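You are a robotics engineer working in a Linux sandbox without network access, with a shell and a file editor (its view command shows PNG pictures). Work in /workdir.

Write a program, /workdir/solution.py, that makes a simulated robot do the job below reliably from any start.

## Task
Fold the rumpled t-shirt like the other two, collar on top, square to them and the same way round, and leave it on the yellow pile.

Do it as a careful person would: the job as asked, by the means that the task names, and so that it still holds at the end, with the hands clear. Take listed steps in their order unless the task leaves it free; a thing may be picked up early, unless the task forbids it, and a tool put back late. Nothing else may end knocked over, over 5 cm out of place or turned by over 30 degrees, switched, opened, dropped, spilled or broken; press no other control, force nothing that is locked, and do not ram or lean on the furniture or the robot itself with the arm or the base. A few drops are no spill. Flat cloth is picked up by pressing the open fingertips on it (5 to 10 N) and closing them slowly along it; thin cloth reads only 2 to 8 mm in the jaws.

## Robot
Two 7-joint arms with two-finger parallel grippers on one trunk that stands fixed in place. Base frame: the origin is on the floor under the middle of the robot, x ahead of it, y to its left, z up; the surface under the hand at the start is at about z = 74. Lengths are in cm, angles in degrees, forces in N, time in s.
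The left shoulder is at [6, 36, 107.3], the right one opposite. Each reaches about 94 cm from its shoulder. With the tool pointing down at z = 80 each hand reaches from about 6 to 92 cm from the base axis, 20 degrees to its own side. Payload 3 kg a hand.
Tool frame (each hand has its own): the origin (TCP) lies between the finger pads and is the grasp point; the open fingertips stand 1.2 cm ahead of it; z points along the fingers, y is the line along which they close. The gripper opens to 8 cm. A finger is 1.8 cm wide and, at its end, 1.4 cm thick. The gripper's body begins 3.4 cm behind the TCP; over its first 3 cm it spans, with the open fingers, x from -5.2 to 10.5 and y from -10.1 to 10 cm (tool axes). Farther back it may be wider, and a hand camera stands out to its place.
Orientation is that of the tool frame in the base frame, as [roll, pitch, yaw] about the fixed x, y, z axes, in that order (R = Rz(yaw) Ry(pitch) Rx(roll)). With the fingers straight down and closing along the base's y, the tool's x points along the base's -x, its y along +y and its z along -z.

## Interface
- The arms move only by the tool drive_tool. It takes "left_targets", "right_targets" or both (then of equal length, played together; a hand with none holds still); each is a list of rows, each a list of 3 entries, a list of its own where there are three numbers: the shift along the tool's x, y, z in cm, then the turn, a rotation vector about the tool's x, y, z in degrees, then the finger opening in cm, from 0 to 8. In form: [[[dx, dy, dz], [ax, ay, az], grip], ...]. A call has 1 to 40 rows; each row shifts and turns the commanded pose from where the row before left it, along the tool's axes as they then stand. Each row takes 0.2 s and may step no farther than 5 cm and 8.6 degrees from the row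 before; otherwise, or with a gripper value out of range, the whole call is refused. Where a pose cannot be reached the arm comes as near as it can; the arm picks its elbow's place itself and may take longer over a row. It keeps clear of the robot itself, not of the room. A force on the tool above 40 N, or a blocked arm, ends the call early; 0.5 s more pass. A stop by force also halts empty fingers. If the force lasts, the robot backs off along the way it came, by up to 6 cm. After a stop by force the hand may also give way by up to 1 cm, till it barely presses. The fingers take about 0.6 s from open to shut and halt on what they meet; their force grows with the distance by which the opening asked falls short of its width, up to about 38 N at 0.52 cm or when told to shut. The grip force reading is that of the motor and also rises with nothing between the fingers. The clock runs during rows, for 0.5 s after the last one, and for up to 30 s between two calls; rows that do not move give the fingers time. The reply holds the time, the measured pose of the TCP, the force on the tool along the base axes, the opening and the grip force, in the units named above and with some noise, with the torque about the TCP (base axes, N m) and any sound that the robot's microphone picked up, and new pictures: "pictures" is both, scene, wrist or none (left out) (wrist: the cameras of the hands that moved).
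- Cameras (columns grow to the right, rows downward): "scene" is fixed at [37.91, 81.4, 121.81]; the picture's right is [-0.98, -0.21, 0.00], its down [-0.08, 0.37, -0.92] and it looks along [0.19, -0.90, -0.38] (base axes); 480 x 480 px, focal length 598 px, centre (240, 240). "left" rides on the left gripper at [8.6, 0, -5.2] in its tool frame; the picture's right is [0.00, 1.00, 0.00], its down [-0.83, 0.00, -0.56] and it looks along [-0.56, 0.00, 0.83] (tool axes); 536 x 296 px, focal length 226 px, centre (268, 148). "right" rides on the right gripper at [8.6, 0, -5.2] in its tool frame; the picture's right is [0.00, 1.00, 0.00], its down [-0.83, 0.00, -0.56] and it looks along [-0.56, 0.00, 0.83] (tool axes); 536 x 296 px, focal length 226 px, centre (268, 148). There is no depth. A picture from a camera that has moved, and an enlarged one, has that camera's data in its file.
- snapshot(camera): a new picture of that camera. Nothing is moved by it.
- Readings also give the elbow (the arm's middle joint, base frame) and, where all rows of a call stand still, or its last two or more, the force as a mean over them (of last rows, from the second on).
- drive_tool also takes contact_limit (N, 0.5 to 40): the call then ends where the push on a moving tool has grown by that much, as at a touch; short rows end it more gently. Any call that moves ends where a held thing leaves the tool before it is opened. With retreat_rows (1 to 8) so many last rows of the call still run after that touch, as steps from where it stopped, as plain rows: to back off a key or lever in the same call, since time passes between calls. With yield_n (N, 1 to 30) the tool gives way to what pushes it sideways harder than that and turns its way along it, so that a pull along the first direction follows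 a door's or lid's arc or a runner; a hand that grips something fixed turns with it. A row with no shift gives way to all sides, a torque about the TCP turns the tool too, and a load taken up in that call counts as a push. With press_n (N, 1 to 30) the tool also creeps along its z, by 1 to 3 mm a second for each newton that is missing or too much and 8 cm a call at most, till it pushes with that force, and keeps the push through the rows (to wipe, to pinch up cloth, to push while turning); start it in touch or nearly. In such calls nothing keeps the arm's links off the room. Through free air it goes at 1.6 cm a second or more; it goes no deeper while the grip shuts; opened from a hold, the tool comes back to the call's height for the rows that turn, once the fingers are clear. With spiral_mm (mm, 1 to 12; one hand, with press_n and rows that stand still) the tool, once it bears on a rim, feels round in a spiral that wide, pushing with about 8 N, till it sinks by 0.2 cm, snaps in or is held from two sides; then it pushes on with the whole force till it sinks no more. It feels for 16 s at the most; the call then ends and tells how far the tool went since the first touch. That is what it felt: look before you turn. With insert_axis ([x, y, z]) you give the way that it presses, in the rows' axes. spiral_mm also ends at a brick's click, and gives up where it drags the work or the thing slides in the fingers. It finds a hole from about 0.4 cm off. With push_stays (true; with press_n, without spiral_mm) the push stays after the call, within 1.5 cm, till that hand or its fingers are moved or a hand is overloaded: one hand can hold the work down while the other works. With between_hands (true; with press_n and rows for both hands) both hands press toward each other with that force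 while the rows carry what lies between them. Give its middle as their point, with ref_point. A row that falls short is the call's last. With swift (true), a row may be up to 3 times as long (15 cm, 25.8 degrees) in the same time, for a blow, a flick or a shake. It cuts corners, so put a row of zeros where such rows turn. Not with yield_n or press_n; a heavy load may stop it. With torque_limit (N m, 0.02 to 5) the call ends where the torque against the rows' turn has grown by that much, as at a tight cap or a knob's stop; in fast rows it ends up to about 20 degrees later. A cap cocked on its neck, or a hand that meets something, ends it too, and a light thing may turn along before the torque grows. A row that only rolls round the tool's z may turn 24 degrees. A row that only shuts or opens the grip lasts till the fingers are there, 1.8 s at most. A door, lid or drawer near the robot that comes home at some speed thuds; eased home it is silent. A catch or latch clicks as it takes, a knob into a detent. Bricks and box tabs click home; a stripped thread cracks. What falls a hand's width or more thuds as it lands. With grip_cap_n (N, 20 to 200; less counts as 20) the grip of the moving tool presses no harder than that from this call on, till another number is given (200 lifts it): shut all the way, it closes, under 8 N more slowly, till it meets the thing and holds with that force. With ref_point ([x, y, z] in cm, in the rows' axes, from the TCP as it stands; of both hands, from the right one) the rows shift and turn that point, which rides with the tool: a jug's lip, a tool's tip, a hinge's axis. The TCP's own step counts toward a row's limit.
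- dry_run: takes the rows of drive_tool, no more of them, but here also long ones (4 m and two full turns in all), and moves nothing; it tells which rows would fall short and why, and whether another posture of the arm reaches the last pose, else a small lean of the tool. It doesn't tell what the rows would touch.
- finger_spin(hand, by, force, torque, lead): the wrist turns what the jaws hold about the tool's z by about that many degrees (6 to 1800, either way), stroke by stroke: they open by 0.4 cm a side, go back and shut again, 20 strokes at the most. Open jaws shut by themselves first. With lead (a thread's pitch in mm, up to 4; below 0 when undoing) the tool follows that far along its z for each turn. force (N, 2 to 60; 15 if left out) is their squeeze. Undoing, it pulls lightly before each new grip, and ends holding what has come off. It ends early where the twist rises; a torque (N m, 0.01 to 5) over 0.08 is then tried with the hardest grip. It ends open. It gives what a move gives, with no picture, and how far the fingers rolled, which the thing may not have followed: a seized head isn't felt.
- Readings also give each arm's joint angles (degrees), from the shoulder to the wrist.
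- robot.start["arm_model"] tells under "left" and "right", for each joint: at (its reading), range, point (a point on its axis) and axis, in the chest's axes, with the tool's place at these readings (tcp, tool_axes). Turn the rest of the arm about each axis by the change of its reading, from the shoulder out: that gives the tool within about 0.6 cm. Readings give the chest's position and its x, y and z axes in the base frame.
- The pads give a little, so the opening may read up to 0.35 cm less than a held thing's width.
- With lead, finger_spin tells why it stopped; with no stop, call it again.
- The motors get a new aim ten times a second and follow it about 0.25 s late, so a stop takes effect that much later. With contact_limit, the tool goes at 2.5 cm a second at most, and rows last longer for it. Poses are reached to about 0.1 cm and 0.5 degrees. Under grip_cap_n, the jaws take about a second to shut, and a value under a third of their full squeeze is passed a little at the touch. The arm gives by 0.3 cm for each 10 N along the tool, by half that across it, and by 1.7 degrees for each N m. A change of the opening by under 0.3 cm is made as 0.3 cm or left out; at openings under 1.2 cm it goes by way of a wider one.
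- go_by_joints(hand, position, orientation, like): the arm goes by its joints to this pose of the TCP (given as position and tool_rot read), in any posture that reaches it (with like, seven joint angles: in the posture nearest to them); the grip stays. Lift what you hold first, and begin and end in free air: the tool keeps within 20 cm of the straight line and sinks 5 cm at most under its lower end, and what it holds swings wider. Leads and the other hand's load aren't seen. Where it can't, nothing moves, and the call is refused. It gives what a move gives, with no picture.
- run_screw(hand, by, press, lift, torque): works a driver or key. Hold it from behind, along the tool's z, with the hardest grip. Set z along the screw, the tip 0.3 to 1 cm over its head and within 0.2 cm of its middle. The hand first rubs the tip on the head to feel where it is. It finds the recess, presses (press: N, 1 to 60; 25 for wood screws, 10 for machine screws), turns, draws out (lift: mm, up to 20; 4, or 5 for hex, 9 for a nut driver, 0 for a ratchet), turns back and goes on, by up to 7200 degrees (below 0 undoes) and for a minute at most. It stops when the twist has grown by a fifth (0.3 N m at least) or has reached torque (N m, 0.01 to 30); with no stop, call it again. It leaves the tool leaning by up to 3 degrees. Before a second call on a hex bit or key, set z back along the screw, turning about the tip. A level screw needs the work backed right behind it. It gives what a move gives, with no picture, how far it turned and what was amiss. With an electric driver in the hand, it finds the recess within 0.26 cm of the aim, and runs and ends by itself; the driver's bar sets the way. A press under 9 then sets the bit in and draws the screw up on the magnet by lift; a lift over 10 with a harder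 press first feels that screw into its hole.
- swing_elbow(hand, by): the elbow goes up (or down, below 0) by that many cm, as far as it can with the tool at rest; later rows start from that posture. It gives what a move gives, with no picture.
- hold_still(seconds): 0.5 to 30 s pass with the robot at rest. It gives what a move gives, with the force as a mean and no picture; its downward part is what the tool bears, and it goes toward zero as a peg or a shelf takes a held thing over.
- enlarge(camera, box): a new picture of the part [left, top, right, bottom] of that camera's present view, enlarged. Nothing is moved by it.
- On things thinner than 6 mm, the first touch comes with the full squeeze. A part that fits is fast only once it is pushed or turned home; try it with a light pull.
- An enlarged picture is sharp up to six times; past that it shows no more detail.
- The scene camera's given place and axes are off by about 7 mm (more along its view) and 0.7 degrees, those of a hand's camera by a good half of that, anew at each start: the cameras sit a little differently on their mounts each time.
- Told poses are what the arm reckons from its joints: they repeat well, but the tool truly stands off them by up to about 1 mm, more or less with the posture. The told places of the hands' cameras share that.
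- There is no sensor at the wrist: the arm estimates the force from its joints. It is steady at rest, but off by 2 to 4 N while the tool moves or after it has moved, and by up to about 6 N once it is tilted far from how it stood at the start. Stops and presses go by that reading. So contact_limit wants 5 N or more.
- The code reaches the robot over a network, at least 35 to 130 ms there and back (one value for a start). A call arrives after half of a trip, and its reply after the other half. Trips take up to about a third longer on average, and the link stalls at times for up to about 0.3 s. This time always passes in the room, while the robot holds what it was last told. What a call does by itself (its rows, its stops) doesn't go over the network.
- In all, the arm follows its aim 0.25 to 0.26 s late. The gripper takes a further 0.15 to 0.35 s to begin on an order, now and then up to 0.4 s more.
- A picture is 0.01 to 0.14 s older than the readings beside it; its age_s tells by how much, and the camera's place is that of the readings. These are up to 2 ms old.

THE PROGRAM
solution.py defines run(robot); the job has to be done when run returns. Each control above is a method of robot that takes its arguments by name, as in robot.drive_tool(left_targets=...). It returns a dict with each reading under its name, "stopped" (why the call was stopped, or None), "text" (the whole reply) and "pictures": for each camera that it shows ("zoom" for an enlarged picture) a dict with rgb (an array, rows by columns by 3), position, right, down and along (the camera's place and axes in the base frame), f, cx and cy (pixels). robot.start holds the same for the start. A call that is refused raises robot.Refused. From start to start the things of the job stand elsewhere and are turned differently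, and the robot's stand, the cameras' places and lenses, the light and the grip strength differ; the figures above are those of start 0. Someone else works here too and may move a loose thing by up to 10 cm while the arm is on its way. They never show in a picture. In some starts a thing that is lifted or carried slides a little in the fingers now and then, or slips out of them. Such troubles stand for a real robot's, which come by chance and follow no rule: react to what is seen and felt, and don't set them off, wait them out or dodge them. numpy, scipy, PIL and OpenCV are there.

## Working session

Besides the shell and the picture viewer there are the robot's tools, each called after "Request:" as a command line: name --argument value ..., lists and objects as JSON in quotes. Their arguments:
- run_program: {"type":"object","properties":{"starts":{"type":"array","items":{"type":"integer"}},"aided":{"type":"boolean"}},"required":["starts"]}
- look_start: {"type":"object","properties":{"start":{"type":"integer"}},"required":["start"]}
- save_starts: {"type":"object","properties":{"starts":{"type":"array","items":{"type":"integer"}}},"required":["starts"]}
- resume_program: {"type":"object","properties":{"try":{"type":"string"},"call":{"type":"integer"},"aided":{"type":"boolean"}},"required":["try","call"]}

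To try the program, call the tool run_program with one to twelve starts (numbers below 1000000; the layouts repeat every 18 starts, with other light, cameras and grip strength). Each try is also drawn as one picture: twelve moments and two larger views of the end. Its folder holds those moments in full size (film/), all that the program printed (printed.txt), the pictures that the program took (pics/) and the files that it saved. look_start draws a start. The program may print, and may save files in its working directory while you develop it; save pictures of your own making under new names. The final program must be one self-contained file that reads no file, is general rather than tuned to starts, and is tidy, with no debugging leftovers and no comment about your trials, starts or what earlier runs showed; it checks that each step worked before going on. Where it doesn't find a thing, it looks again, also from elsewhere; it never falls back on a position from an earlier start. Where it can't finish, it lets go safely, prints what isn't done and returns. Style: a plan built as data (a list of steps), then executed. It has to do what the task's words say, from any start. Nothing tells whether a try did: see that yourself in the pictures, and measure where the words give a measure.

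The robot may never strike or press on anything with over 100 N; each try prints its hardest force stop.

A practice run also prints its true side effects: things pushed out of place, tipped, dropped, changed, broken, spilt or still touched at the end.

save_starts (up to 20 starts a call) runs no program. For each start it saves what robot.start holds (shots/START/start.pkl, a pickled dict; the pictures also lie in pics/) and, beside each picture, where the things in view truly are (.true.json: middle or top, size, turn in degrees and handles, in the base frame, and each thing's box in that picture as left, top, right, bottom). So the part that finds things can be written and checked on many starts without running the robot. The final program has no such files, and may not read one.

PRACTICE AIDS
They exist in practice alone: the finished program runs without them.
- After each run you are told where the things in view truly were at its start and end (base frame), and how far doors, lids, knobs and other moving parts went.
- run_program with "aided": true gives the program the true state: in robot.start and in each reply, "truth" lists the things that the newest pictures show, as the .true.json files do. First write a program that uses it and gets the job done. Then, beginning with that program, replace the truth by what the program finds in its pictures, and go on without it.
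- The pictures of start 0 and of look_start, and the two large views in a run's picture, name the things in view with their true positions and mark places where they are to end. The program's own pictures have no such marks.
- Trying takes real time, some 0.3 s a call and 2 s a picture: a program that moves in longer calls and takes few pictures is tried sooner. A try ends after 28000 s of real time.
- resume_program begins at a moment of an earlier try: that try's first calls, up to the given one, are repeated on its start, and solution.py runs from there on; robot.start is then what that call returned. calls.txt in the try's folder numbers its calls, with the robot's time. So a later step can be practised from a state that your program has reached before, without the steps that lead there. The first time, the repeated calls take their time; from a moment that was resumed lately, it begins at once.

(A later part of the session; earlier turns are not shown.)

```bash
cd /workdir && cat src/b_wshape.py src/b_xholds.py
```

```text
# ---------------------------------------------------------------- the shape of a t-shirt

# Half of the flat outline: (distance from the hem, distance from the middle line).
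HEM, ARMPIT, CUFF_LOW, CUFF_HIGH, SHOULDER, NECK, NAPE = HALF = np.array(
    [[0, 16.1], [28.2, 15.0], [23.6, 20.0], [31.2, 25.4], [38.8, 14.6], [42.3, 5.3], [41.2, 0]])
MIDDLE = vec(22, 0)
MIRROR = vec(1, -1)
PATTERN = np.vstack([HALF, HALF[-2::-1] * MIRROR])
PATTERN_GRID = Grid((-20, -45), (65, 45), 0.25)
PATTERN_DEPTH = PATTERN_GRID.depth(PATTERN_GRID.fill(PATTERN))


def densely(polygon, step=1.0):
    """Points along a closed polygon."""
    ends = np.roll(polygon, -1, 0)
    return np.vstack([np.linspace(a, b, int(np.ceil(norm(b - a) / step)), endpoint=False) for a, b in zip(polygon, ends)])


class Shape:
    """The pattern as it lies on the table: placed in a frame, the part to the right of a crease folded over."""

    def __init__(self, values):
        self.frame = Frame(values[:2], values[2])
        angle, offset = values[3:] if len(values) > 3 else (0, -80)
        self.crease = Frame(MIDDLE + heading(angle + 90) * offset, angle)

    def world(self, points):
        local = self.crease.local(points)
        return self.frame.world(self.crease.world(np.stack([local[..., 0], np.abs(local[..., 1])], -1)))

    def way(self, direction, flap):
        """Where a direction in one part of the pattern points on the table."""
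        return (direction @ self.crease.axes.T * MIRROR ** flap) @ self.crease.axes @ self.frame.axes

    def flap(self, point):
        """0 for a point of the pattern that lies in the larger part, 1 for one that is folded over."""
        return int(self.crease.local(point)[1] < 0)

    def layers(self, points):
        """How deep points of the table lie within each of the two parts."""
        local = self.crease.local(self.frame.local(points))
        return np.array([np.minimum(PATTERN_GRID.sample(PATTERN_DEPTH, self.crease.world(local * flip)), local[..., 1])
                         for flip in (1, MIRROR)])


def flat_guesses(grid, mask):
    """The places where the flat pattern overlaps best with a mask."""
    cells = Grid(grid.xy[mask].mean(0) - 48, grid.xy[mask].mean(0) + 48, 1.5)
    seen = np.float32(grid.sample(np.pad(mask[1:-1, 1:-1], 1).astype(float), cells.xy)) - 0.3
    patch = Grid((-36, -36), (36.1, 36.1), cells.cell)
    found = []
    for angle in range(0, 360, 6):
        turned = Frame((0, 0), angle)
        shape = np.float32(patch.fill(turned.world(PATTERN - MIDDLE)))
        _, score, _, (column, row) = cv2.minMaxLoc(cv2.matchTemplate(seen, shape, cv2.TM_CCORR))
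        found.append((score / shape.sum(), vec(cells.xy[row, column] + 36 - turned.world(MIDDLE), angle)))
    return best_apart(found, 2, 3)


def folded_guesses(grid, mask, edge):
    """The creases along a straight side of a mask whose folded shapes overlap best with it."""
    cells = Grid((-60, 0), (60, 55), 1.5)
    inner = PATTERN_GRID.xy[::4, ::4][PATTERN_DEPTH[::4, ::4] > 0]
    middle = edge.local(grid.xy[mask])[:, 0].mean()
    seen = grid.sample(np.pad(mask[1:-1, 1:-1], 1).astype(float), edge.world(cells.xy + vec(middle, 0) + 0.75)) > 0.5
    found = []
    for angle in range(0, 360, 4):
        turned = Frame(MIDDLE, angle).local(inner)
        for offset in np.arange(*np.percentile(turned[:, 1], [4, 52]), 1.5):
            shape = np.zeros(cells.shape, bool)
            shape[tuple(cells.index(np.c_[turned[:, 0], np.abs(turned[:, 1] - offset)]).astype(int).T)] = True
            shift = int(round(np.nonzero(shape)[0].mean() - np.nonzero(seen)[0].mean()))
            shape = np.roll(shape, -shift, 0)
            crease = Frame(MIDDLE + heading(angle + 90) * offset, angle)
            origin = edge.world(crease.local((0, 0)) + vec(middle - shift * cells.cell, 0))
            found.append(((shape & seen).sum() / (shape | seen).sum(), vec(origin, edge.angle - angle, angle, offset)))
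    return best_apart(found, 3, 4)


def best_apart(found, index, count):
    """The best of some scored guesses whose angles differ."""
    chosen = []
    for _, guess in sorted(found, key=lambda f: -f[0]):
        if len(chosen) < count and all(abs(wrap(guess[index] - other[index])) > 15 for other in chosen):
            chosen.append(guess)
    return chosen


def straight_sides(outline):
    """Frames along the longest straight sides of an outline, with the inside to their left."""
    hull = cv2.approxPolyDP(cv2.convexHull(np.float32(outline)), 1.2, True)[:, 0]
    sides = []
    for a, b in sorted(zip(hull, np.roll(hull, -1, 0)), key=lambda side: -norm(side[1] - side[0]))[:3]:
        if norm(b - a) > 24:
            inward = Frame(a, bearing(b - a)).local(outline)[:, 1].mean() > 0
            sides.append(Frame(a, bearing(b - a)) if inward else Frame(b, bearing(a - b)))
    return sides


def fit_shape(sight, guesses=None):
    """The flat or once folded pattern that fits best; its match is the share of the outline that it explains."""
    grid, outline, rim = sight.grid, sight.outline[::4], densely(PATTERN)

    def misfit(values):
        shape = Shape(values)
        return np.r_[shape.layers(outline).max(0), np.minimum(grid.sample(sight.room, shape.world(rim)), 0)]

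    if guesses is None:
        guesses = flat_guesses(grid, sight.mask)
        guesses += [guess for side in straight_sides(outline) for guess in folded_guesses(grid, sight.mask, side)]
    fits = [optimize.least_squares(misfit, guess, loss="cauchy", f_scale=0.6, max_nfev=25, x_scale=[1, 1, 2, 2, 1][:len(guess)])
            for guess in guesses]
    best = min(fits, key=lambda fit: fit.cost + len(fit.x))
    shape = Shape(best.x)
    shape.match = float(np.mean(np.abs(best.fun[:len(outline)]) < 1.0))
    return shape


def is_face_up(sight, shape):
    """Whether the print shows on the larger part of the shirt; None if too little of the chest is uncovered to tell."""
    u, v = np.moveaxis(shape.frame.local(sight.grid.xy), -1, 0)
    layers = shape.layers(sight.grid.xy)
    chest = (np.abs(u - 22) < 11) & (np.abs(v) < 9) & (layers[0] > 1) & (layers[1] < -1) & (sight.depths > 2)
    if chest.sum() * sight.grid.cell ** 2 < 250:
        return None
    score = yellowness(sight.rgb)[chest]
    log("print", (score < np.median(score) * 0.6).sum() * sight.grid.cell ** 2)  #D
    return bool((score < np.median(score) * 0.6).sum() * sight.grid.cell ** 2 > 1.0)


def edge_agrees(sight, shape, points, tolerance=1.3):
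    """The share of these points of the pattern's edge that lie on the outline, of those in view."""
    places = shape.world(points)
    places = places[sight.in_view(places)]
    return float(np.mean(np.abs(sight.depth(places)) < tolerance)) if len(places) else 1.0


def is_flat(sight, shape):
    """Whether the body lies spread out, with both sleeves beside it."""
    rim = densely(PATTERN)
    hem, flanks = rim[rim[:, 0] < 0.1], rim[(rim[:, 0] > 0.1) & (rim[:, 0] < 21)]
    top = rim[(rim[:, 0] > 38) & (np.abs(rim[:, 1]) < 12)]
    u, v = shape.frame.local(sight.points).T
    sleeves = [np.sum((u > 18) & (v * side > 16.5)) * sight.grid.cell ** 2 for side in (1, -1)]
    agreement = [edge_agrees(sight, shape, part, slack) for part, slack in ((hem, 1.5), (flanks, 1.3), (top, 2.0))]
    log("flat?", np.array(agreement) * 100, np.array(sleeves))  #D
    return min(agreement) > 0.8 and min(sleeves) > 25

# ---------------------------------------------------------------- where to hold the shirt

# Pairs of points of the pattern from which it hangs flat: (direction that then points up, first holds, second holds).
ALONG_TOP = np.array([[36.2, 15.2], [37.8, 12.0], [33.8, 18.5], [30.8, 22.3], [38.9, 9.0]])
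ON_SLEEVE = np.array([[30.8, 22.3], [33.8, 18.5], [26.2, 19.8]])
HEM_HOLD = vec(1.2, 14.1)
CORNER_HOLD = vec(2.0, 14.7)
BY_HEM = [(vec(-1, 0), [HEM_HOLD], [HEM_HOLD * MIRROR])]
BY_SIDE = [(vec(0, side), ON_SLEEVE * (1, side), [CORNER_HOLD * (1, side)]) for side in (1, -1)]
BY_SHOULDERS = [(vec(1, 0), ALONG_TOP, ALONG_TOP * MIRROR)]
JAWS = 3.6   # opening of the fingers for a pinch


class Holds:
    """Two points of the pattern, one for each hand, and where they lie on the table."""

    def __init__(self, shape, up, left, right):
        self.up = up
        self.sideways = across(up) * np.sign((left - right) @ across(up))
        self.points = {"left": left, "right": right}
        self.places = {h: shape.world(p) for h, p in self.points.items()}
        self.yaws = {h: bearing(shape.way(-self.sideways * SIDE[h], shape.flap(p))) for h, p in self.points.items()}
        self.turn = wrap(bearing(self.places["left"] - self.places["right"]) - 90)

    def within_reach(self):
        return (abs(self.turn) < 115 and norm(self.places["left"] - self.places["right"]) > 21
                and all(pinching(h, self.places[h], self.yaws[h])[1] < 0.3 for h in HANDS))


def lies_free(sight, shape, point, up):
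    """Whether the fingers find one flat piece of the shirt, and no other, at a point near the pattern's edge."""
    fingers = shape.world(point + np.outer(np.linspace(-0.7, 0.7, 5) * JAWS, up))
    rim = densely(PATTERN)
    return (abs(shape.crease.local(point)[1]) > 3.5 and sight.in_view(fingers).all()
            and shape.layers(fingers)[1 - shape.flap(point)].max() < -0.3 and sight.depth(fingers[2])[0] > 0.3
            and edge_agrees(sight, shape, rim[np.linalg.norm(rim - point, axis=1) < 3.5], 1.6) > 0.6)


def free_holds(sight, shape, pairs):
    """The holds of these pairs that can be taken, the best first."""
    found = []
    for up, *lists in pairs:
        firsts, seconds = ([(rank, p) for rank, p in enumerate(points) if lies_free(sight, shape, p, up)] for points in lists)
        for (rank, first), (other_rank, second) in itertools.product(firsts, seconds):
            for holds in (Holds(shape, up, first, second), Holds(shape, up, second, first)):
                if holds.within_reach():
                    found.append((rank + other_rank + abs(holds.turn) / 100, holds))
    return [holds for _, holds in sorted(found, key=lambda f: f[0])]


def diagonal_holds(sight, shape):
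    """A hem corner at the end of the crease and the free cuff across from it: {hand: (place, yaw)}, or None."""
    for side in (1, -1):
        corner, cuff = HEM * (1, -side), vec(30.6, 22.8 * side)
        if abs(shape.crease.local(corner)[1]) < 4 and abs(shape.crease.local(cuff)[1]) > 3.5:
            tip, inward = tip_of(sight.grid, sight.mask, unit(shape.world(corner) - shape.world(cuff)))
            pull = shape.way(unit(ARMPIT * (1, side) - cuff), shape.flap(cuff))
            grips = sorted([(tip + 2.7 * inward, bearing(inward)), (shape.world(cuff), bearing(pull))], key=lambda g: -g[0][1])
            if sight.depth(shape.world(cuff))[0] > 0.5 and all(pinching(h, *g)[1] < 0.3 for h, g in zip(HANDS, grips)):
                return dict(zip(HANDS, grips))
    return None
```

```bash
cd /workdir && cat src/c_job.py
```

```text
# ---------------------------------------------------------------- the job

FOLD = 9.3        # from the shirt's middle line to a side fold
PILE_TOP = 4.2    # height of the pile
CORNER = 2.0      # the folded shirt is held this far from its sides


class Job:
    def __init__(self, robot):
        self.arms = Arms(robot)

    # ---- looking

    def table_view(self, view, height, cell=0.2, around=None, radius=16):
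        """A picture as a map of the table: grid, colours, cloth, and the cells of the table top that are in view."""
        low, high = vec(self.near - 3, self.right + 1), vec(self.near + 68, self.left + 3)
        if around is not None:
            low, high = np.maximum(low, around - radius), np.minimum(high, around + radius)
        grid = Grid(low, high, cell)
        rgb, seen = view.rectify(grid, TABLE + height)
        seen &= (grid.xy[..., 0] > self.near + 0.5) & (grid.xy[..., 1] < self.left - 0.5)
        return grid, rgb, cloth_mask(rgb, seen), seen

    def shirt_in(self, view, height=0.5, **where):
        """The cloth in a picture that is not the pile."""
        grid, rgb, cloth, seen = self.table_view(view, height, **where)
        pile = self.pile.world(corners(self.pile_size + 2.5))
        shade = [view.origin[:2] + (pile - view.origin[:2]) * (view.origin[2] - TABLE - height) / (view.origin[2] - TABLE - z)
                 for z in (0, PILE_TOP)]
        seen &= ~grid.fill(cv2.convexHull(np.float32(np.vstack(shade)))[:, 0])
        blobs = grid.blobs(cloth & seen)
        if not blobs:
            raise Undone("the shirt is not in view")
        return Sight(grid, rgb, blobs[0], seen)

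    def survey(self):
        """Finds the edges of the table, the pile and the shirt."""
        arms = self.arms
        arms.travel(**{h: (vec(42, 25 * SIDE[h], TABLE + 50), tool(0, -18), OPEN) for h in HANDS})
        views = [arms.look(h) for h in HANDS]
        self.near, self.right, self.left = table_edges(views)
        maps = [self.table_view(view, 3.0, 0.3) for view in views]
        grid = maps[0][0]
        use_left = maps[0][3] & ((grid.xy[..., 1] > 0) | ~maps[1][3])
        blobs = grid.blobs(np.where(use_left, maps[0][2], maps[1][2]), 80)[:2]
        if len(blobs) < 2:
            raise Setback("the pile and the shirt were not both seen")
        boxes = [rectangle(grid.xy[blob]) for blob in blobs]
        fills = [blob.sum() * grid.cell ** 2 / np.prod(size) for blob, (_, size) in zip(blobs, boxes)]
        self.pile, self.pile_size = boxes[int(np.argmax(fills))]
        self.middle = grid.xy[blobs[int(np.argmin(fills))]].mean(0)
        edge = self.pile.world(corners(self.pile_size))[:, 1]
        self.free = (edge.max(), self.left) if self.middle[1] > self.pile.origin[1] else (self.right, edge.min())
        self.bench = min((Frame((x, y), 180) for x in np.arange(self.near + 33, self.near + 48) for y in np.arange(*self.free)),
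                         key=self.awkwardness)
        log("survey", self.near, self.right, self.left, self.pile.origin, self.pile.angle, self.pile_size, self.middle, self.free, "bench", self.bench.origin)  #D

    def awkwardness(self, frame):
        """How badly a place of the flat shirt suits the table, the pile and the reach of the arms."""
        rim = frame.world(PATTERN)
        gap = np.linalg.norm(np.maximum(np.abs(self.pile.local(rim)) - self.pile_size / 2, 0), axis=1).min()
        cost = max(0, self.near + 2 - rim[:, 0].min()) + 2 * max(0, 4 - gap) + 0.05 * norm(frame.origin - vec(70, 0))
        cost += 2 * max(0, rim[:, 1].max() + 2 - self.left) + 2 * max(0, self.right + 2 - rim[:, 1].min())
        for hand in HANDS:
            for point in ((2, -7 * SIDE[hand]), (31, 23 * SIDE[hand])):
                cost += 3 * max(0, norm(frame.world(point) - shoulder(hand)[:2]) - 79)
        return cost

    def spot(self, margin):
        """The y nearest to the robot's middle that has this much free table on both sides."""
        low, high = self.free[0] + margin, self.free[1] - margin
        return float(np.clip(0, low, high)) if low < high else (low + high) / 2

    def aside(self, hand):
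        """A way point out of the other hand's way."""
        return vec(42, self.spot(20) + 38 * SIDE[hand], TABLE + 32), tool(), OPEN

    def look_down(self, hand, point, height):
        """Draws the hands apart and up, and takes a picture from over a point of the table."""
        arms = self.arms
        place = vec(min(point[0] - 8, self.near + 18), point[1], TABLE + height)
        paths = {hand: [(place, reaching(hand, place, tool(0, -16)), OPEN)], OTHER[hand]: [self.aside(OTHER[hand])]}
        for h in HANDS:
            apart = vec(arms.position(h)[:2] + vec(0, 12 * SIDE[h]), max(arms.position(h)[2], TABLE + 22))
            if stretch(h, apart, arms.rotation(h)) > ARM_LENGTH - 3:
                apart[0] -= 6
            paths[h].insert(0, (apart, None, OPEN))
        arms.travel(**paths)
        return arms.look(hand)

    def overview(self, thickness=0.5, height=47):
        """Looks at the shirt with the hand on whose side it lies."""
        sight = self.shirt_in(self.look_down("left" if self.middle[1] > -5 else "right", self.middle, height), thickness)
        self.middle = sight.points.mean(0)
        log("SHOW #%d" % _N[0], self.arms.state["clock"]); save(self, "job%03d" % _N[0])  #D
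        return sight

    # ---- holding

    def hover(self, grips, opening, height):
        """Brings the open fingers down to a height over {hand: (point, yaw)}."""
        paths = {}
        for hand, (point, yaw) in grips.items():
            rotation, short = pinching(hand, point, yaw)
            if short > 0.8:
                raise Undone("the shirt lies out of reach")
            paths[hand] = [(*fingers_at(point, height + above, rotation), opening) for above in (13, 5, 0)]
        self.arms.travel(**paths)

    def pinch(self, grips, height=1.5):
        """Pinches the cloth at {hand: (point, yaw)}."""
        self.hover(grips, JAWS, height)
        self.close_on_cloth({h: vec(0, 0) for h in grips}, JAWS, height)
        self.tighten(*grips)

    def pinch_edges(self, grips, bite, opening=4.0, height=1.5, corner=False, floor=0.0, dip=False):
        """Pinches up that much cloth at {hand: (point of an edge, way into the cloth, yaw)}; returns where it is held."""
        arms = self.arms
        inset = bite - opening / 2
        self.hover({h: (point + inset * way, yaw) for h, (point, way, yaw) in grips.items()}, opening, floor + height + 1)
        edges = {}
        for hand, (point, way, yaw) in grips.items():
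            view = arms.look(hand)
            log("PEEK #%d" % _N[0], hand)  #D
            if corner:
                inward = heading(yaw)
                point = edge_near(view, point + 3 * way - CORNER * inward, inward) - 3 * way + CORNER * inward
            edges[hand] = edge_near(view, point, way)
        log("edge shift", [edges[h] - grips[h][0] for h in grips])  #D
        arms.go(**{h: fingers_at(edges[h] + inset * grips[h][1], floor + height, arms.rotation(h)) for h in grips})
        self.close_on_cloth({h: grips[h][1] for h in grips}, opening, height, floor, dip)
        return {h: edges[h] + bite * grips[h][1] for h in grips}

    def close_on_cloth(self, ways, opening, height, floor=0.0, dip=False):
        """Presses the open fingers on the cloth and shuts them slowly; the one that a hand's way points to stays put."""
        arms = self.arms
        for hand in ways:
            below = arms.position(hand) - vec(0, 0, height + 1.0)
            if not arms.move(speed=2.5, options={"contact_limit": 5}, **{hand: (below,)}):
                raise Setback("the fingers met nothing")
        note(self, "touch")  #D
        widths = np.r_[opening, np.linspace(opening, 1.2, 5)[1:], 0, 0, 0]
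        paths = {}
        for hand, way in ways.items():
            position, rotation = arms.position(hand), arms.rotation(hand)
            ends = position + rotation.apply([[0.9, 0, FINGERTIP], [-0.9, 0, FINGERTIP]])
            clear = ends[:, 2].min() - TABLE - floor - 0.14
            slope = np.clip((clear - 0.25) / (opening + 1.4), 0, 0.15) * dip
            rotation = Rotation.from_rotvec(-vec(across(way), 0) * slope) * rotation
            press = position + vec(-way * slope * FINGERTIP, -min(0.2, clear) - slope * opening / 2)
            follow = press + np.outer(opening - np.r_[opening, widths[:-1]], vec(way, slope)) / 2
            sway = rotation.apply([0.06, 0, 0])
            paths[hand] = [(follow[i] + sway * (-1) ** i, rotation, width) for i, width in enumerate(widths)]
            paths[hand].append((follow[-1] + vec(0, 0, 1.5),))
        arms.go(spin=25.0, **paths)
        self.check_hold(*ways)

    def tighten(self, *hands):
        """Shuts again the fingers that came to rest with little force."""
        loose = [h for h in hands if self.arms.state[h + "_finger_force"] < 10]
        if loose:
            self.arms.go(**{h: [(None, None, self.arms.width(h) + 0.01), (None, None, 0.0)] for h in loose})
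            self.check_hold(*hands)

    def check_hold(self, *hands):
        note(self, "hold")  #D
        for hand in hands:
            if not self.arms.holds(hand):
                raise Setback(f"the {hand} hand does not hold the shirt")

    def let_go(self, *hands, opening=4.0, sweep=(0, 0)):
        """Opens the fingers, wipes the pleat that they held over to one side and lifts them."""
        arms = self.arms
        arms.go(**{h: (None, None, opening) for h in hands})
        arms.move(**{h: [(arms.position(h) + vec(sweep, rise),) for rise in (0, 4.5, 9)] for h in hands})

    def put_down(self):
        """Leaves whatever the hands hold on the table and lifts them off it."""
        arms = self.arms
        for hand in HANDS:
            if arms.holds(hand) and arms.position(hand)[2] > TABLE + 12:
                self.middle = vec(self.near + 24, self.spot(20))
                point = self.middle + vec(0, 10 * SIDE[hand])
                arms.move(**{hand: [(vec(point, min(arms.position(hand)[2], TABLE + 30)),), (vec(point, TABLE + 10),)]})
        for hand in HANDS:
            arms.move(**{hand: (arms.position(hand) + vec(0, 0, 0.5),)})
        arms.move(**{h: (None, None, 5.0) for h in HANDS})
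        for hand in HANDS:
            if arms.position(hand)[2] < TABLE + 15:
                arms.move(**{hand: (arms.position(hand) + vec(-2, 0, 10),)})

    # ---- spreading the shirt

    def spread(self):
        """Hangs the shirt from two opposite ends and draws it on to the table."""
        holder = self.pick_up()
        self.take_lowest_point(holder)
        self.arms.go(**{holder: (None, None, OPEN)})
        self.arms.travel(**{holder: (self.arms.position(holder) + vec(0, 8 * SIDE[holder], 10),)})
        self.lay_out(self.take_lowest_point(OTHER[holder]) - 3.3)

    def pick_up(self):
        """Pinches the shirt well inside its outline; returns the hand that did."""
        hand = "left" if self.middle[1] > -12 else "right"
        sight = self.shirt_in(self.look_down(hand, self.middle, 34), 2.0)
        log("SHOW #%d" % _N[0], "pick")  #D
        self.middle = sight.points.mean(0)
        inner = sight.grid.xy[sight.depths > min(3.5, sight.depths.max() - 0.3)]
        point = inner[np.argmin(np.linalg.norm(inner - shoulder(hand)[:2], axis=1))]
        self.pinch({hand: (point, bearing(point - shoulder(hand)[:2]))}, height=4.0)
        return hand

    def take_lowest_point(self, holder):
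        """Hangs the shirt from one hand, lays its lowest part out and pinches the end of that; returns its length."""
        arms, picker, side = self.arms, OTHER[holder], SIDE[holder]
        spot = vec(max(self.near + 13, 46), self.spot(17))
        top = vec(max(self.near + 9, 46), spot[1] + 6 * side, TABLE + 53)
        facing = tool(-90 * side)
        watch = (vec(spot[0] - 4, spot[1] - 38 * side, TABLE + 24), tool(80 * side, 28), OPEN)
        rise = vec(arms.position(holder)[:2] * 0.6 + top[:2] * 0.4, TABLE + 24)
        arms.go(speed=40.0, spin=90.0, **{holder: [(rise,), (top, reaching(holder, top, facing))],
                                          picker: [(watch[0], None, OPEN), watch]})
        self.middle = spot
        arms.call("hold_still", seconds=0.5)
        self.check_hold(holder)
        length = hanging_length(arms.look(picker), arms.position(holder))
        log("length", length)  #D
        touch = vec(spot, TABLE + length + 0.5)
        end = touch + vec(0, 29 * side, -min(24, length - 5))
        over = (vec(spot[0], spot[1] - 8 * side, TABLE + 20), tool(90 * side), OPEN)
        arms.go(spin=60.0, **{holder: [(touch, reaching(holder, touch, facing)), (end, facing)], picker: [(None,), over]})
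        self.check_hold(holder)
        sight = self.shirt_in(arms.look(picker), around=spot + vec(0, 6 * side), radius=22)
        log("LOW #%d" % _N[0])  #D
        tip, inward = tip_of(sight.grid, sight.mask, vec(0, -side))
        self.pinch({picker: (tip + 2.7 * inward, 90 * side + np.clip(wrap(bearing(inward) - 90 * side), -35, 35))})
        return length

    def lay_out(self, span, drop=30):
        """Holds the shirt taut between the hands and draws it on to the table."""
        arms = self.arms
        middle = self.spot(span / 2 + 2)
        last = min(self.near + drop + 6, 78)

        def both(*stations):
            return {h: [carrying(h, vec(x, middle + SIDE[h] * gap / 2), -90 * SIDE[h], height) for x, height, gap in stations]
                    for h in HANDS}

        x = np.mean([arms.position(h)[0] for h in HANDS])
        arms.go(spin=60.0, **both((min(x, self.near + 22), drop - 5, span - 8), (max(last - drop - 4, 40), drop + 4, span)))
        self.check_hold(*HANDS)
        arms.go(**both((max(last - drop - 4, 36), drop - 3, span), (last - 6, 4, span), (last, 1.5, span)))
        self.middle = vec(last - 14, middle)
        self.check_hold(*HANDS)
        self.let_go(*HANDS)

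    # ---- laying the shirt flat

    def lay_flat(self):
        """Lays the shirt out anew from the best holds that it offers, till it lies face down with the hem ahead."""
        for _ in range(7):
            sight = self.overview()
            shape = fit_shape(sight)
            face_up = is_face_up(sight, shape)
            log("shape", shape.match, "crease", wrap(shape.crease.angle), shape.crease.local((22, 0))[1], "angle", wrap(shape.frame.angle), "up", face_up)  #D
            if shape.match < 0.55:
                break
            if face_up is False and self.lies_ready(sight, shape):
                return
            by_hem = free_holds(sight, shape, BY_HEM)
            to_face_down = [holds for holds in by_hem if face_up == (holds.sideways[1] < 0)]
            options = to_face_down + free_holds(sight, shape, BY_SIDE + BY_SHOULDERS) + by_hem
            diagonal = diagonal_holds(sight, shape)
            if options:
                self.lay(options[0])
            elif diagonal and shape.match > 0.75:
                log("diagonal", diagonal)  #D
                self.pinch(diagonal)
                self.lay_out(47.0)
            else:
                break
        raise Undone("the shirt does not lie flat")

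    def lies_ready(self, sight, shape):
        flat = fit_shape(sight, [vec(shape.frame.origin, shape.frame.angle)])
        self.shirt, self.sight = flat.frame, sight
        return (abs(wrap(flat.frame.angle - 180)) < 12 and norm(flat.frame.origin - self.bench.origin) < 6
                and is_flat(sight, flat))

    def laying_frame(self, holds):
        """Where to lay the shirt: origin at its trailing end, x the way it is drawn.  Unless it hangs from its hem,
        the hem is to end up in front of the robot and end-on to it, where either hand can take either corner."""
        if holds.up[0] < 0:
            return Frame(self.bench.world((PATTERN[:, 0].max(), 0)), 0)
        x = max(self.near + 18, 48)
        if holds.up[0] == 0:
            ends = np.sort(PATTERN[:, 0] * holds.sideways[0])[[0, -1]]
            y = np.clip(-6 * holds.sideways[0], self.free[0] + 4 - ends[0], self.free[1] - 4 - ends[1])
            return Frame((x - PATTERN[:, 1].max(), y), 0)
        if sum(self.free) > 0:
            return Frame((x, max(self.free[0] + 6, -8)), 90)
        return Frame((x, min(self.free[1] - 6, 8)), -90)

    def lay(self, holds):
        """Hangs the shirt from two holds and draws it on to the table."""
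        arms, up, frame = self.arms, holds.up, self.laying_frame(holds)
        log("lay", up, holds.points, holds.places, holds.yaws, "turn", holds.turn, "to", frame.origin, frame.angle)  #D
        if up[0] < 0:
            ways = {h: heading(holds.yaws[h] - 90 * SIDE[h] * np.sign(holds.sideways @ across(up))) for h in HANDS}
            self.pinch_edges({h: (holds.places[h] - HEM_HOLD[0] * ways[h], ways[h], holds.yaws[h]) for h in HANDS}, 2.8)
            self.tighten(*HANDS)
        else:
            self.pinch({h: (holds.places[h], holds.yaws[h]) for h in HANDS})
        turn = 90 * np.sign(holds.turn or 1) if frame.angle else 0
        mirror = np.sign(heading(turn + 90) @ frame.axes[1])
        drops = {h: holds.points[h] @ up - (PATTERN @ up).min() - 1.6 for h in HANDS}
        beside = {h: mirror * (holds.points[h] @ holds.sideways + 0.4 * SIDE[h]) for h in HANDS}
        if up[0] < 0:
            gap = norm((arms.position("left") - arms.position("right"))[:2])
            beside = {h: SIDE[h] * (gap / 2 + 0.4) for h in HANDS}

        def pose(hand, along, height):
            return carrying(hand, frame.world((along, beside[hand])), turn - 90 * SIDE[hand], height)

        first = -5 if frame.angle else max(-5, 26 - frame.origin[0])
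        self.swing({h: (frame.world((first, beside[h])), turn - 90 * SIDE[h], drops[h] + 4) for h in HANDS})
        arms.call("snapshot", camera="scene"); log("PEEK #%d" % _N[0], "hang")  #D
        arms.go(**{h: [pose(h, first + 2, drops[h] - 1), pose(h, drops[h] - 7, 5), pose(h, drops[h], 1.5)] for h in HANDS})
        self.middle = frame.world((np.ptp(PATTERN @ up) / 2, np.mean(list(beside.values()))))
        self.check_hold(*HANDS)
        self.let_go(*HANDS, sweep=frame.axes[0] * 2.5)

    def swing(self, goals, speed=32.0):
        """Lifts the hands to {hand: (point, yaw, height)}, turning them round each other."""
        arms = self.arms
        starts = {h: (arms.position(h)[:2], yaw_of(h, arms.position(h), arms.rotation(h)), arms.position(h)[2] - TABLE) for h in HANDS}
        ends = []
        for holds in (starts, goals):
            line = holds["left"][0] - holds["right"][0]
            ends.append(vec(holds["right"][0] + line / 2, wrap(bearing(line) - 90), norm(line)))
        paths = {h: [] for h in HANDS}
        for share, rise in ((0.08, 0.3), (0.3, 0.6), (0.55, 0.8), (0.8, 0.95), (1, 1)):
            x, y, turn, gap = ends[0] + (ends[1] - ends[0]) * share
            for h in HANDS:
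                point = vec(x, y) + heading(turn + 90) * gap / 2 * SIDE[h]
                yaw = starts[h][1] + (goals[h][1] - starts[h][1]) * share
                paths[h].append(carrying(h, point, yaw, starts[h][2] + (goals[h][2] - starts[h][2]) * rise))
        arms.go(speed=speed, spin=70.0, **paths)
        self.check_hold(*HANDS)

    # ---- folding

    def fold_over(self, held, yaws, line, height, sweep):
        """Carries what the fingers hold at {hand: point} in an arc over a line, along the x of the line's frame."""
        paths = {h: [] for h in held}
        for hand, point in held.items():
            behind, beside = line.local(point)
            for angle in range(30, 181, 25):
                cos, sin = heading(angle)
                place = line.world((behind * cos - angle / 180, beside))
                paths[hand].append(carrying(hand, place, yaws[hand], height - 0.85 * behind * sin, line.axes[0] * 15 * min(0, cos)))
        self.arms.go(speed=16.0, **paths)
        self.check_hold(*held)
        self.let_go(*held, sweep=line.axes[0] * sweep)

    def fold_side(self, sight, side, line, height):
        """Takes the hem corner and the sleeve of one side and folds them over a line."""
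        points = self.shirt.local(sight.points[sight.grid.sample(sight.clearance, sight.points) > 0.3]) * (1, side)
        hem = np.percentile(points[(points[:, 1] > 10) & (points[:, 0] < 8), 0], 1) + 1.8
        sleeve = points[(points[:, 0] > 24) & (self.shirt.world(points * (1, side))[:, 0] > self.near + 2.5)]
        cuff = sleeve[np.argmax(sleeve[:, 1]), 0] - 0.3
        hem, cuff = (self.shirt.world((u, side * points[np.abs(points[:, 0] - u) < 0.3, 1].max())) for u in (hem, cuff))
        ahead, options = wrap(self.shirt.angle - 180), []
        for far, twist in itertools.product(HANDS, (0, 20, -20, 40, -40)):
            grips = {far: (hem, line.axes[0], ahead - 180 * SIDE[far]), OTHER[far]: (cuff, heading(line.angle + twist), ahead + twist)}
            short = max(pinching(h, point, yaw)[1] for h, (point, _, yaw) in grips.items())
            reach = max(norm(point - shoulder(h)[:2]) for h, (point, _, _) in grips.items())
            options.append((100 * max(short, 0) + abs(twist) + reach, grips))
        grips = min(options, key=lambda option: option[0])[1]
        log("fold side", side, grips)  #D
        held = self.pinch_edges(grips, 2.5)
        self.fold_over(held, {h: grips[h][2] for h in HANDS}, line, height, 3.0)

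    def fold_first_side(self):
        sight, self.sight = self.sight or self.overview(), None
        flat = fit_shape(sight, [vec(self.shirt.origin, self.shirt.angle)])
        if not is_flat(sight, flat):
            raise Undone("the shirt does not lie flat")
        self.shirt = flat.frame
        self.first = np.sign(self.shirt.local(self.pile.origin)[1])
        self.fold_side(sight, self.first, Frame(self.shirt.world((0, self.first * FOLD)), self.shirt.angle - 90 * self.first), 1.4)

    def fold_second_side(self):
        sight, side = self.overview(), -self.first
        crease = (180 * (side < 0), -FOLD)
        shape = fit_shape(sight, [vec(self.shirt.origin, self.shirt.angle, *crease)])
        points = shape.frame.local(sight.points) * (1, -side)
        edge = np.array([points[np.abs(points[:, 0] - u) < 1, 1].max(initial=0) for u in range(3, 34, 3)])
        log("first fold", shape.match, edge, shape.frame.origin - self.shirt.origin, shape.frame.angle - self.shirt.angle)  #D
        if shape.match < 0.6 or np.abs(edge - FOLD).max() > 2.2:
            raise Undone("the first side is not folded straight")
        self.shirt = shape.frame
        offset = FOLD - np.clip(np.median(edge) - FOLD - 0.3, -1, 1) / 2
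        self.fold_side(sight, side, Frame(self.shirt.world((0, side * offset)), self.shirt.angle - 90 * side), 1.7)

    def measure(self, thickness):
        """The frame of the folded shirt, with its origin in the middle of the far end, its length and its width."""
        sight = self.overview(thickness, 40)
        frame, size = rectangle(sight.points)
        if abs(frame.axes[0][0]) < 0.7:
            frame, size = Frame(frame.origin, wrap(2 * (frame.angle + 90)) / 2), size[::-1]
        points = frame.local(sight.points)
        rows = [points[np.abs(points[:, 0] - u) < 0.5, 1] for u in np.arange(size[0] / 2 - 2, 4 - size[0] / 2, -1.5)]
        sides = np.array([(row.min(), row.max()) for row in rows])
        right, left = np.median(sides, 0)
        end = np.percentile(points[np.abs(points[:, 1]) < 8, 0], 99.7)
        log("measure", frame.angle, size, "width", left - right, "sides", (sides - (right, left)).min(0), (sides - (right, left)).max(0))  #D
        if abs(left - right - self.pile_size[1]) > 3 or np.abs(sides - (right, left)).max() > 3:
            raise Undone("the sides are not folded straight")
        return Frame(frame.world((end, (left + right) / 2)), frame.angle), size[0], left - right

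    def far_corners(self, frame, width):
        return {h: (frame.world((0, SIDE[h] * (width / 2 - 0.3 - CORNER))), -frame.axes[0], frame.angle - 90 * SIDE[h]) for h in HANDS}

    def fold_in_half(self):
        """Folds the hem over to the collar."""
        frame, length, width = self.measure(0.6)
        if length < min(40, frame.origin[0] - self.near - 3):
            raise Undone("the shirt does not lie straight")
        grips = self.far_corners(frame, width)
        if PAR["hem_dip"]: held = self.pinch_edges(grips, 3.0, 4.2, 2.0, corner=True, dip=True)  #D
        else: held = self.pinch_edges(grips, 4.3, 3.4, 2.0, corner=True)  #D
        line = Frame(frame.world((self.pile_size[0] + 3.0 - 44.5, 0)), frame.angle + 180)
        self.fold_over(held, {h: grips[h][2] for h in HANDS}, line, 2.8, 3.0)
        self.middle = line.world((10, 0))

    def look_at_pile(self):
        """The frame and size of what lies where the pile is."""
        view = self.look_down("right", self.pile.origin, 32)
        grid, rgb, cloth, _ = self.table_view(view, PILE_TOP - 0.4, 0.15, self.pile.origin, 26)
        log("PILE #%d" % _N[0])  #D
        blobs = grid.blobs(cloth, 200)
        if not blobs:
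            raise Setback("the pile is not in view")
        return grid.xy[blobs[0]]

    def lay_on_pile(self):
        """Lifts the shirt by its fold, which turns it over, and draws it on to the pile from the collar end."""
        arms = self.arms
        self.pile, self.pile_size = rectangle(self.look_at_pile())
        pile, half = self.pile, self.pile_size[0] / 2
        log("pile", pile.origin, pile.angle, self.pile_size)  #D
        frame, length, width = self.measure(1.5)
        if length > self.pile_size[0] + 6:
            raise Undone("the shirt is not folded in half")
        held = self.pinch_edges(self.far_corners(frame, width), 3.3, 4.6, 3.0, corner=True, dip=PAR["crease_dip"])
        gap = norm(held["left"] - held["right"]) + 0.5
        drop = 2 * half - 1.0

        def both(frame, *stations):
            return {h: [carrying(h, frame.world((along, SIDE[h] * gap / 2)), frame.angle - 90 * SIDE[h], height)
                        for along, height in stations] for h in HANDS}

        arms.go(**both(Frame((held["left"] + held["right"]) / 2, frame.angle), (-2, 10), (-0.6 * drop, drop), (-0.7 * drop, drop + 6)))
        hang = Frame(pile.world((half + 1.5, 0)), pile.angle)
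        over = hang.world((0, gap / 2)) - shoulder("left")[:2]
        hang.origin -= unit(over) * max(0, norm(over) - 92)
        self.swing({h: (hang.world((0, SIDE[h] * gap / 2)), pile.angle - 90 * SIDE[h], PILE_TOP + drop + 2) for h in HANDS}, 24.0)
        arms.call("snapshot", camera="scene"); log("PEEK #%d" % _N[0], "hang")  #D
        down, along = both(hang, (-2, PILE_TOP + drop - 2)), both(pile, (5 - half, PILE_TOP + 6), (1.0 - half, PILE_TOP + 2.3))
        arms.go(speed=15.0, **{h: down[h] + along[h] for h in HANDS})
        self.middle = pile.origin
        self.check_hold(*HANDS)
        self.let_go(*HANDS, opening=4.6, sweep=-2.5 * pile.axes[0])

    def inspect(self):
        points = self.pile.local(self.look_at_pile())
        log("SHOW #%d" % _N[0], "end", points.min(0), points.max(0), self.pile_size / 2)  #D
        self.arms.call("snapshot", camera="scene"); log("PEEK #%d" % _N[0], "end")  #D


# (what is to be done, how, the step to go back to if the shirt does not lie as this one needs it)
PLAN = [
    ("find the shirt and the pile", Job.survey, Job.survey),
    ("spread the shirt", Job.spread, Job.spread),
    ("lay it flat, face down", Job.lay_flat, Job.spread),
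    ("fold one side in", Job.fold_first_side, Job.lay_flat),
    ("fold the other side in", Job.fold_second_side, Job.lay_flat),
    ("fold it in half", Job.fold_in_half, Job.lay_flat),
    ("lay it on the pile", Job.lay_on_pile, Job.spread),
    ("check how it lies", Job.inspect, Job.spread),
]
SETBACKS = 14


def carry_out(job, index=0):
    actions = [action for _, action, _ in PLAN]
    setbacks = 0
    while index < len(PLAN):
        name, action, earlier = PLAN[index]
        log("STEP", name, "#%d" % _N[0], job.arms.state["clock"])  #D
        if job.arms.state["clock"] > PAR["until"] and index < 3: return print("time")  #D
        try:
            action(job)
            index += 1
        except Setback as setback:
            log("SETBACK", "#%d" % _N[0], repr(setback))  #D
            job.put_down()
            setbacks += 1
            if setbacks > SETBACKS:
                print(f"Not done: {', '.join(step[0] for step in PLAN[index:])} ({setback}).")
                return
            if isinstance(setback, Undone):
                index = actions.index(earlier)
```

```bash
cd /workdir && cat dev/hooks.py dev/build.sh dev/load.py dev/t2.py dev/peeks.py dev/shapes.py dev/allp.py; ls; ls runs 2>/dev/null | head -50; nproc; free -g
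```

```text
import time, pickle, traceback
np.set_printoptions(precision=1, suppress=True)
PAR = {}
_LOG = open("log.txt", "w"); _T0 = time.time(); _N = [0]
def log(*a):
    print(*[("%.2f" % x if isinstance(x, float) else x) for x in a], file=_LOG, flush=True)
def note(job, tag):
    L = job.arms.state
    log("  ", tag, "#%d" % _N[0], "t", L["clock"], *[f"{h[0]} {L[h+'_position']} Fz{L[h+'_force'][2]} w{L[h+'_grip_width']} g{L[h+'_finger_force']}" for h in HANDS])
_call = Arms.call
def _logged(self, control, **k):
    r = _call(self, control, **k); _N[0] += 1
    ex = [l for l in r["text"].split("\n") if ("reach" in l or "stopped" in l or "left the" in l or "sound" in l) and "as much as was asked" not in l]
    if ex: log("   !!", "#%d" % _N[0], ex)
    tr = None
    for t in r.get("truth") or []:
        if "own_corners" in t and r["pictures"]:
            tr = t; log("   TRUE #%d" % _N[0], t["own_corners"], "neck", t["neck"], "open", t["lies_open"], "top", t["top_z"])
    for c, p in r["pictures"].items():
        pickle.dump({**p, "truth": r.get("truth"), "state": {k: v for k, v in self.state.items() if k.startswith(("left", "right", "clock"))}}, open("p%03d_%s.pkl" % (_N[0], c), "wb"))
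    return r
Arms.call = _logged
def extra_look(job):
    for c in ("left", "right", "scene"): job.arms.call("snapshot", camera=c)
def save(job, name="job"):
    pickle.dump({k: (("F", v.origin, v.angle) if isinstance(v, Frame) else v) for k, v in job.__dict__.items() if k not in ("arms", "sight")}, open(name + ".pkl", "wb"))
def restore(job, path):
    job.sight = None
    job.__dict__.update({k: (Frame(*v[1:]) if isinstance(v, tuple) and isinstance(v[0], str) else v) for k, v in pickle.load(open(path, "rb")).items()})
    return job
def true_shirt(job):
    for t in job.arms.state.get("truth") or []:
        if "own_corners" in t: return np.array(t["own_corners"])
#!/bin/bash
cd /workdir; cat src/*.py dev/hooks.py "$@" > solution.py; python3 -m py_compile solution.py && date
import sys,glob,json,re,os,pickle
sys.path.insert(0,'/workdir/dev')
import geo
from PIL import Image
for _f in sorted(glob.glob('/workdir/src/*.py')): exec(compile(open(_f).read(),_f,'exec'))
np.set_printoptions(precision=1,suppress=True,linewidth=200)
def pics(run): return sorted(f for f in glob.glob(f'/workdir/runs/{run}/pics/*.png') if '/000_' not in f)
def V(f): return View(geo.load(f))
def up(im): return np.ascontiguousarray(np.clip(im,0,255).astype(np.uint8)[::-1,::-1])
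def tile(ims,cols,out='/workdir/view/m.png'):
    h=max(i.shape[0] for i in ims); w=max(i.shape[1] for i in ims); rows=(len(ims)+cols-1)//cols
    W=np.zeros((rows*(h+2),cols*(w+2),3),np.uint8)
    for k,i in enumerate(ims): W[k//cols*(h+2):k//cols*(h+2)+i.shape[0],k%cols*(w+2):k%cols*(w+2)+i.shape[1]]=i
    Image.fromarray(W).save(out)
def label(im,t):
    cv2.putText(im,str(t),(3,14),cv2.FONT_HERSHEY_SIMPLEX,.45,(255,0,0),1,cv2.LINE_AA); return im
def P(run,n=None):
    fs=sorted(glob.glob(f'/workdir/runs/{run}/p[0-9]*.pkl'))
    if n is None: return fs
    return pickle.load(open(fs[n] if n<0 else glob.glob(f'/workdir/runs/{run}/p{n:03d}_*.pkl')[0],'rb'))
def tshirt(p):
    for t in p.get('truth') or []:
        if 'own_corners' in t: return t
def topdown(p,centre=None,r=32,cell=.17,z=74.4,marks=True):
    t=tshirt(p)
    if centre is None: centre=vec(t['centre'][:2])
    g=Grid(centre-r,centre+r,cell); rgb,seen=View(p).rectify(g,z); im=np.clip(rgb,0,255).astype(np.uint8)
    if t and marks:
        for q,c in zip(t['own_corners']+[t['neck']],[(255,0,0),(255,0,0),(0,0,255),(0,0,255),(0,160,0)]):
            i=g.index(vec(q[:2])); cv2.circle(im,(int(i[1]),int(i[0])),3,c,-1)
    return up(im)
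def mkjob(run,n=None):
    j=Job.__new__(Job); f=sorted(glob.glob(f'/workdir/runs/{run}/job*.pkl')); f=f[0] if n is None else [g for g in f if g.endswith('%03d.pkl'%n)][0]
    j.__dict__.update({k: (Frame(*v[1:]) if isinstance(v, tuple) and isinstance(v[0], str) else v) for k, v in pickle.load(open(f,'rb')).items()})
    if isinstance(j.pile,tuple): j.pile,j.pile_size=Frame(j.pile[0],wrap(2*bearing(j.pile[2]))/2),j.pile[1][::-1]
    return j
def canvas(p,c,r=32,cell=.17,z=74.4):
    G=Grid(c-r,c+r,cell); return G,np.clip(View(p).rectify(G,z)[0],0,255).astype(np.uint8)
def dots(im,G,pts,col=(0,0,255),r=0):
    for q in G.index(np.array(pts).reshape(-1,2)): cv2.circle(im,(int(round(q[1])),int(round(q[0]))),r,col,-1)
# layout: near, right, left, pile x, y, collar direction
LAY={0:(30,-86,44.6,51.5,-29.6,-31),1:(30.2,-76.6,54.2,55,-22.1,29),2:(34.8,-90,40.2,64,-38.4,33),3:(35.6,-120,9.8,56.5,-65.6,24),4:(39.6,-88,45,60.7,-36.2,28),5:(26.4,-90.6,39.4,51.3,-34,5),
6:(30,-77,53.8,57.4,-18.3,-16),7:(35.2,-71,59,61.3,-20,24),8:(40.4,-81,49,63.2,-21.7,10),9:(40.4,-86,43.8,65.7,-31.3,5),10:(29.6,-93,35.2,57.6,-43.6,4),11:(45.2,-81,49.4,66.8,-29,22),
14:(24.8,-77,54.6,48,-18.6,21),15:(45.6,-91,39.4,65.5,-33.6,-8),16:(30,-91,39.8,48.5,-40.6,23),17:(45,-88,42,67.1,-31.2,4)}

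_N=[0]; PAR={}; QUIET=[0]
def log(*a):
    if not QUIET[0]: print(*[("%.2f" % x if isinstance(x, float) else x) for x in a])
exec(open('/workdir/dev/load.py').read())
ims=[]; QUIET[0]=1
for r,n in pickle.load(open('/workdir/dev/diag.pkl','rb'))+[('007_start0',-1),('012_start0',-1)]:
    j=mkjob(r); p=P(r,n) if n>0 else [q for q in (pickle.load(open(f,'rb')) for f in P(r)) if q['position'][2]>120 and q['rgb'].shape[1]>500][-1]
    s=j.shirt_in(View(p)); sh=fit_shape(s)
    G,im=canvas(p,s.points.mean(0),31,.2); dots(im,G,sh.world(densely(PATTERN,.7)))
    o=free_holds(s,sh,BY_HEM)+free_holds(s,sh,BY_SIDE+BY_SHOULDERS); d=diagonal_holds(s,sh); t=''
    if o: dots(im,G,o[0].places['left'],(255,0,0),5); dots(im,G,o[0].places['right'],(0,160,0),5); t='%s %.0f'%(o[0].up,o[0].turn)
    elif d: dots(im,G,d['left'][0],(255,0,255),5); dots(im,G,d['right'][0],(0,160,160),5); t='diag'
    ims.append(label(up(im),'%s %.2f %s'%(r.replace('start',''),sh.match,t)))
tile(ims,6)
exec(open('/workdir/dev/load.py').read())
r=sys.argv[1]; ims=[]
for l in open(f'/workdir/runs/{r}/log.txt'):
    m=re.match(r'(SHAPE|SHOW|PEEK) #(\d+) ?(.*)',l)
    if m:
        p=P(r,int(m[2]))
        if m[1]=='PEEK': im=np.ascontiguousarray(p['rgb'][:,68:468]) if p['rgb'].shape[1]>500 else cv2.resize(p['rgb'],(400,400))
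        else:
            rad=float(sys.argv[3]) if len(sys.argv)>3 else 28; im=topdown(p,cell=rad/200,r=rad)
        ims.append(label(im,'#%s %s'%(m[2],m[3][:40])))
tile(ims,int(sys.argv[2]) if len(sys.argv)>2 else 4)
exec(open('/workdir/dev/load.py').read())
# every overview (#n of a SHAPE / measured line) of a run, top-down
run=sys.argv[1]; cell=float(sys.argv[2]) if len(sys.argv)>2 else .25; cols=int(sys.argv[3]) if len(sys.argv)>3 else 6
ims=[]
for d in sorted(glob.glob(f'/workdir/runs/{run}_*'),key=lambda d:int(d.split('start')[1])):
    r=os.path.basename(d)
    for l in open(d+'/log.txt'):
        m=re.match(r'(SHAPE|SHOW) #(\d+) ?(\S*)',l)
        if m:
            p=P(r,int(m[2])); ims.append(label(topdown(p,cell=cell,r=30),'s%s #%s %s'%(r.split('start')[1],m[2],m[3])))
tile(ims,cols)
exec(open('/workdir/dev/load.py').read())
r=sys.argv[1]; ims=[]
want=[int(x) for x in sys.argv[3:]]
for f in P(r):
    n=int(os.path.basename(f)[1:4])
    if want and n not in want: continue
    p=pickle.load(open(f,'rb')); im=p['rgb']
    im=np.ascontiguousarray(im) if im.shape[1]>500 else cv2.resize(im,(296,296))
    ims.append(label(im,os.path.basename(f)))
tile(ims,int(sys.argv[2]))
__pycache__
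dev
old
pics
runs
shots
solution.py
src
start0
view
002_start0
003_start0
004_start0
004_start18
004_start36
004_start54
005_start7
006_start1
006_start10
006_start11
006_start12
006_start2
006_start3
006_start4
006_start5
006_start6
006_start7
006_start8
006_start9
007_start0
007_start1
007_start10
007_start11
007_start14
007_start15
007_start16
007_start3
007_start4
007_start5
007_start7
007_start8
008_start15
009_start0
010_start0
011_start0
011_start1
011_start10
011_start11
011_start14
011_start15
011_start16
011_start2
011_start4
011_start6
011_start8
011_start9
012_start0
013_start0
014_start0
015_start0
2
               total        used        free      shared  buff/cache   available
Mem:               3           0           3           0           0           3
Swap:              0           0           0
```

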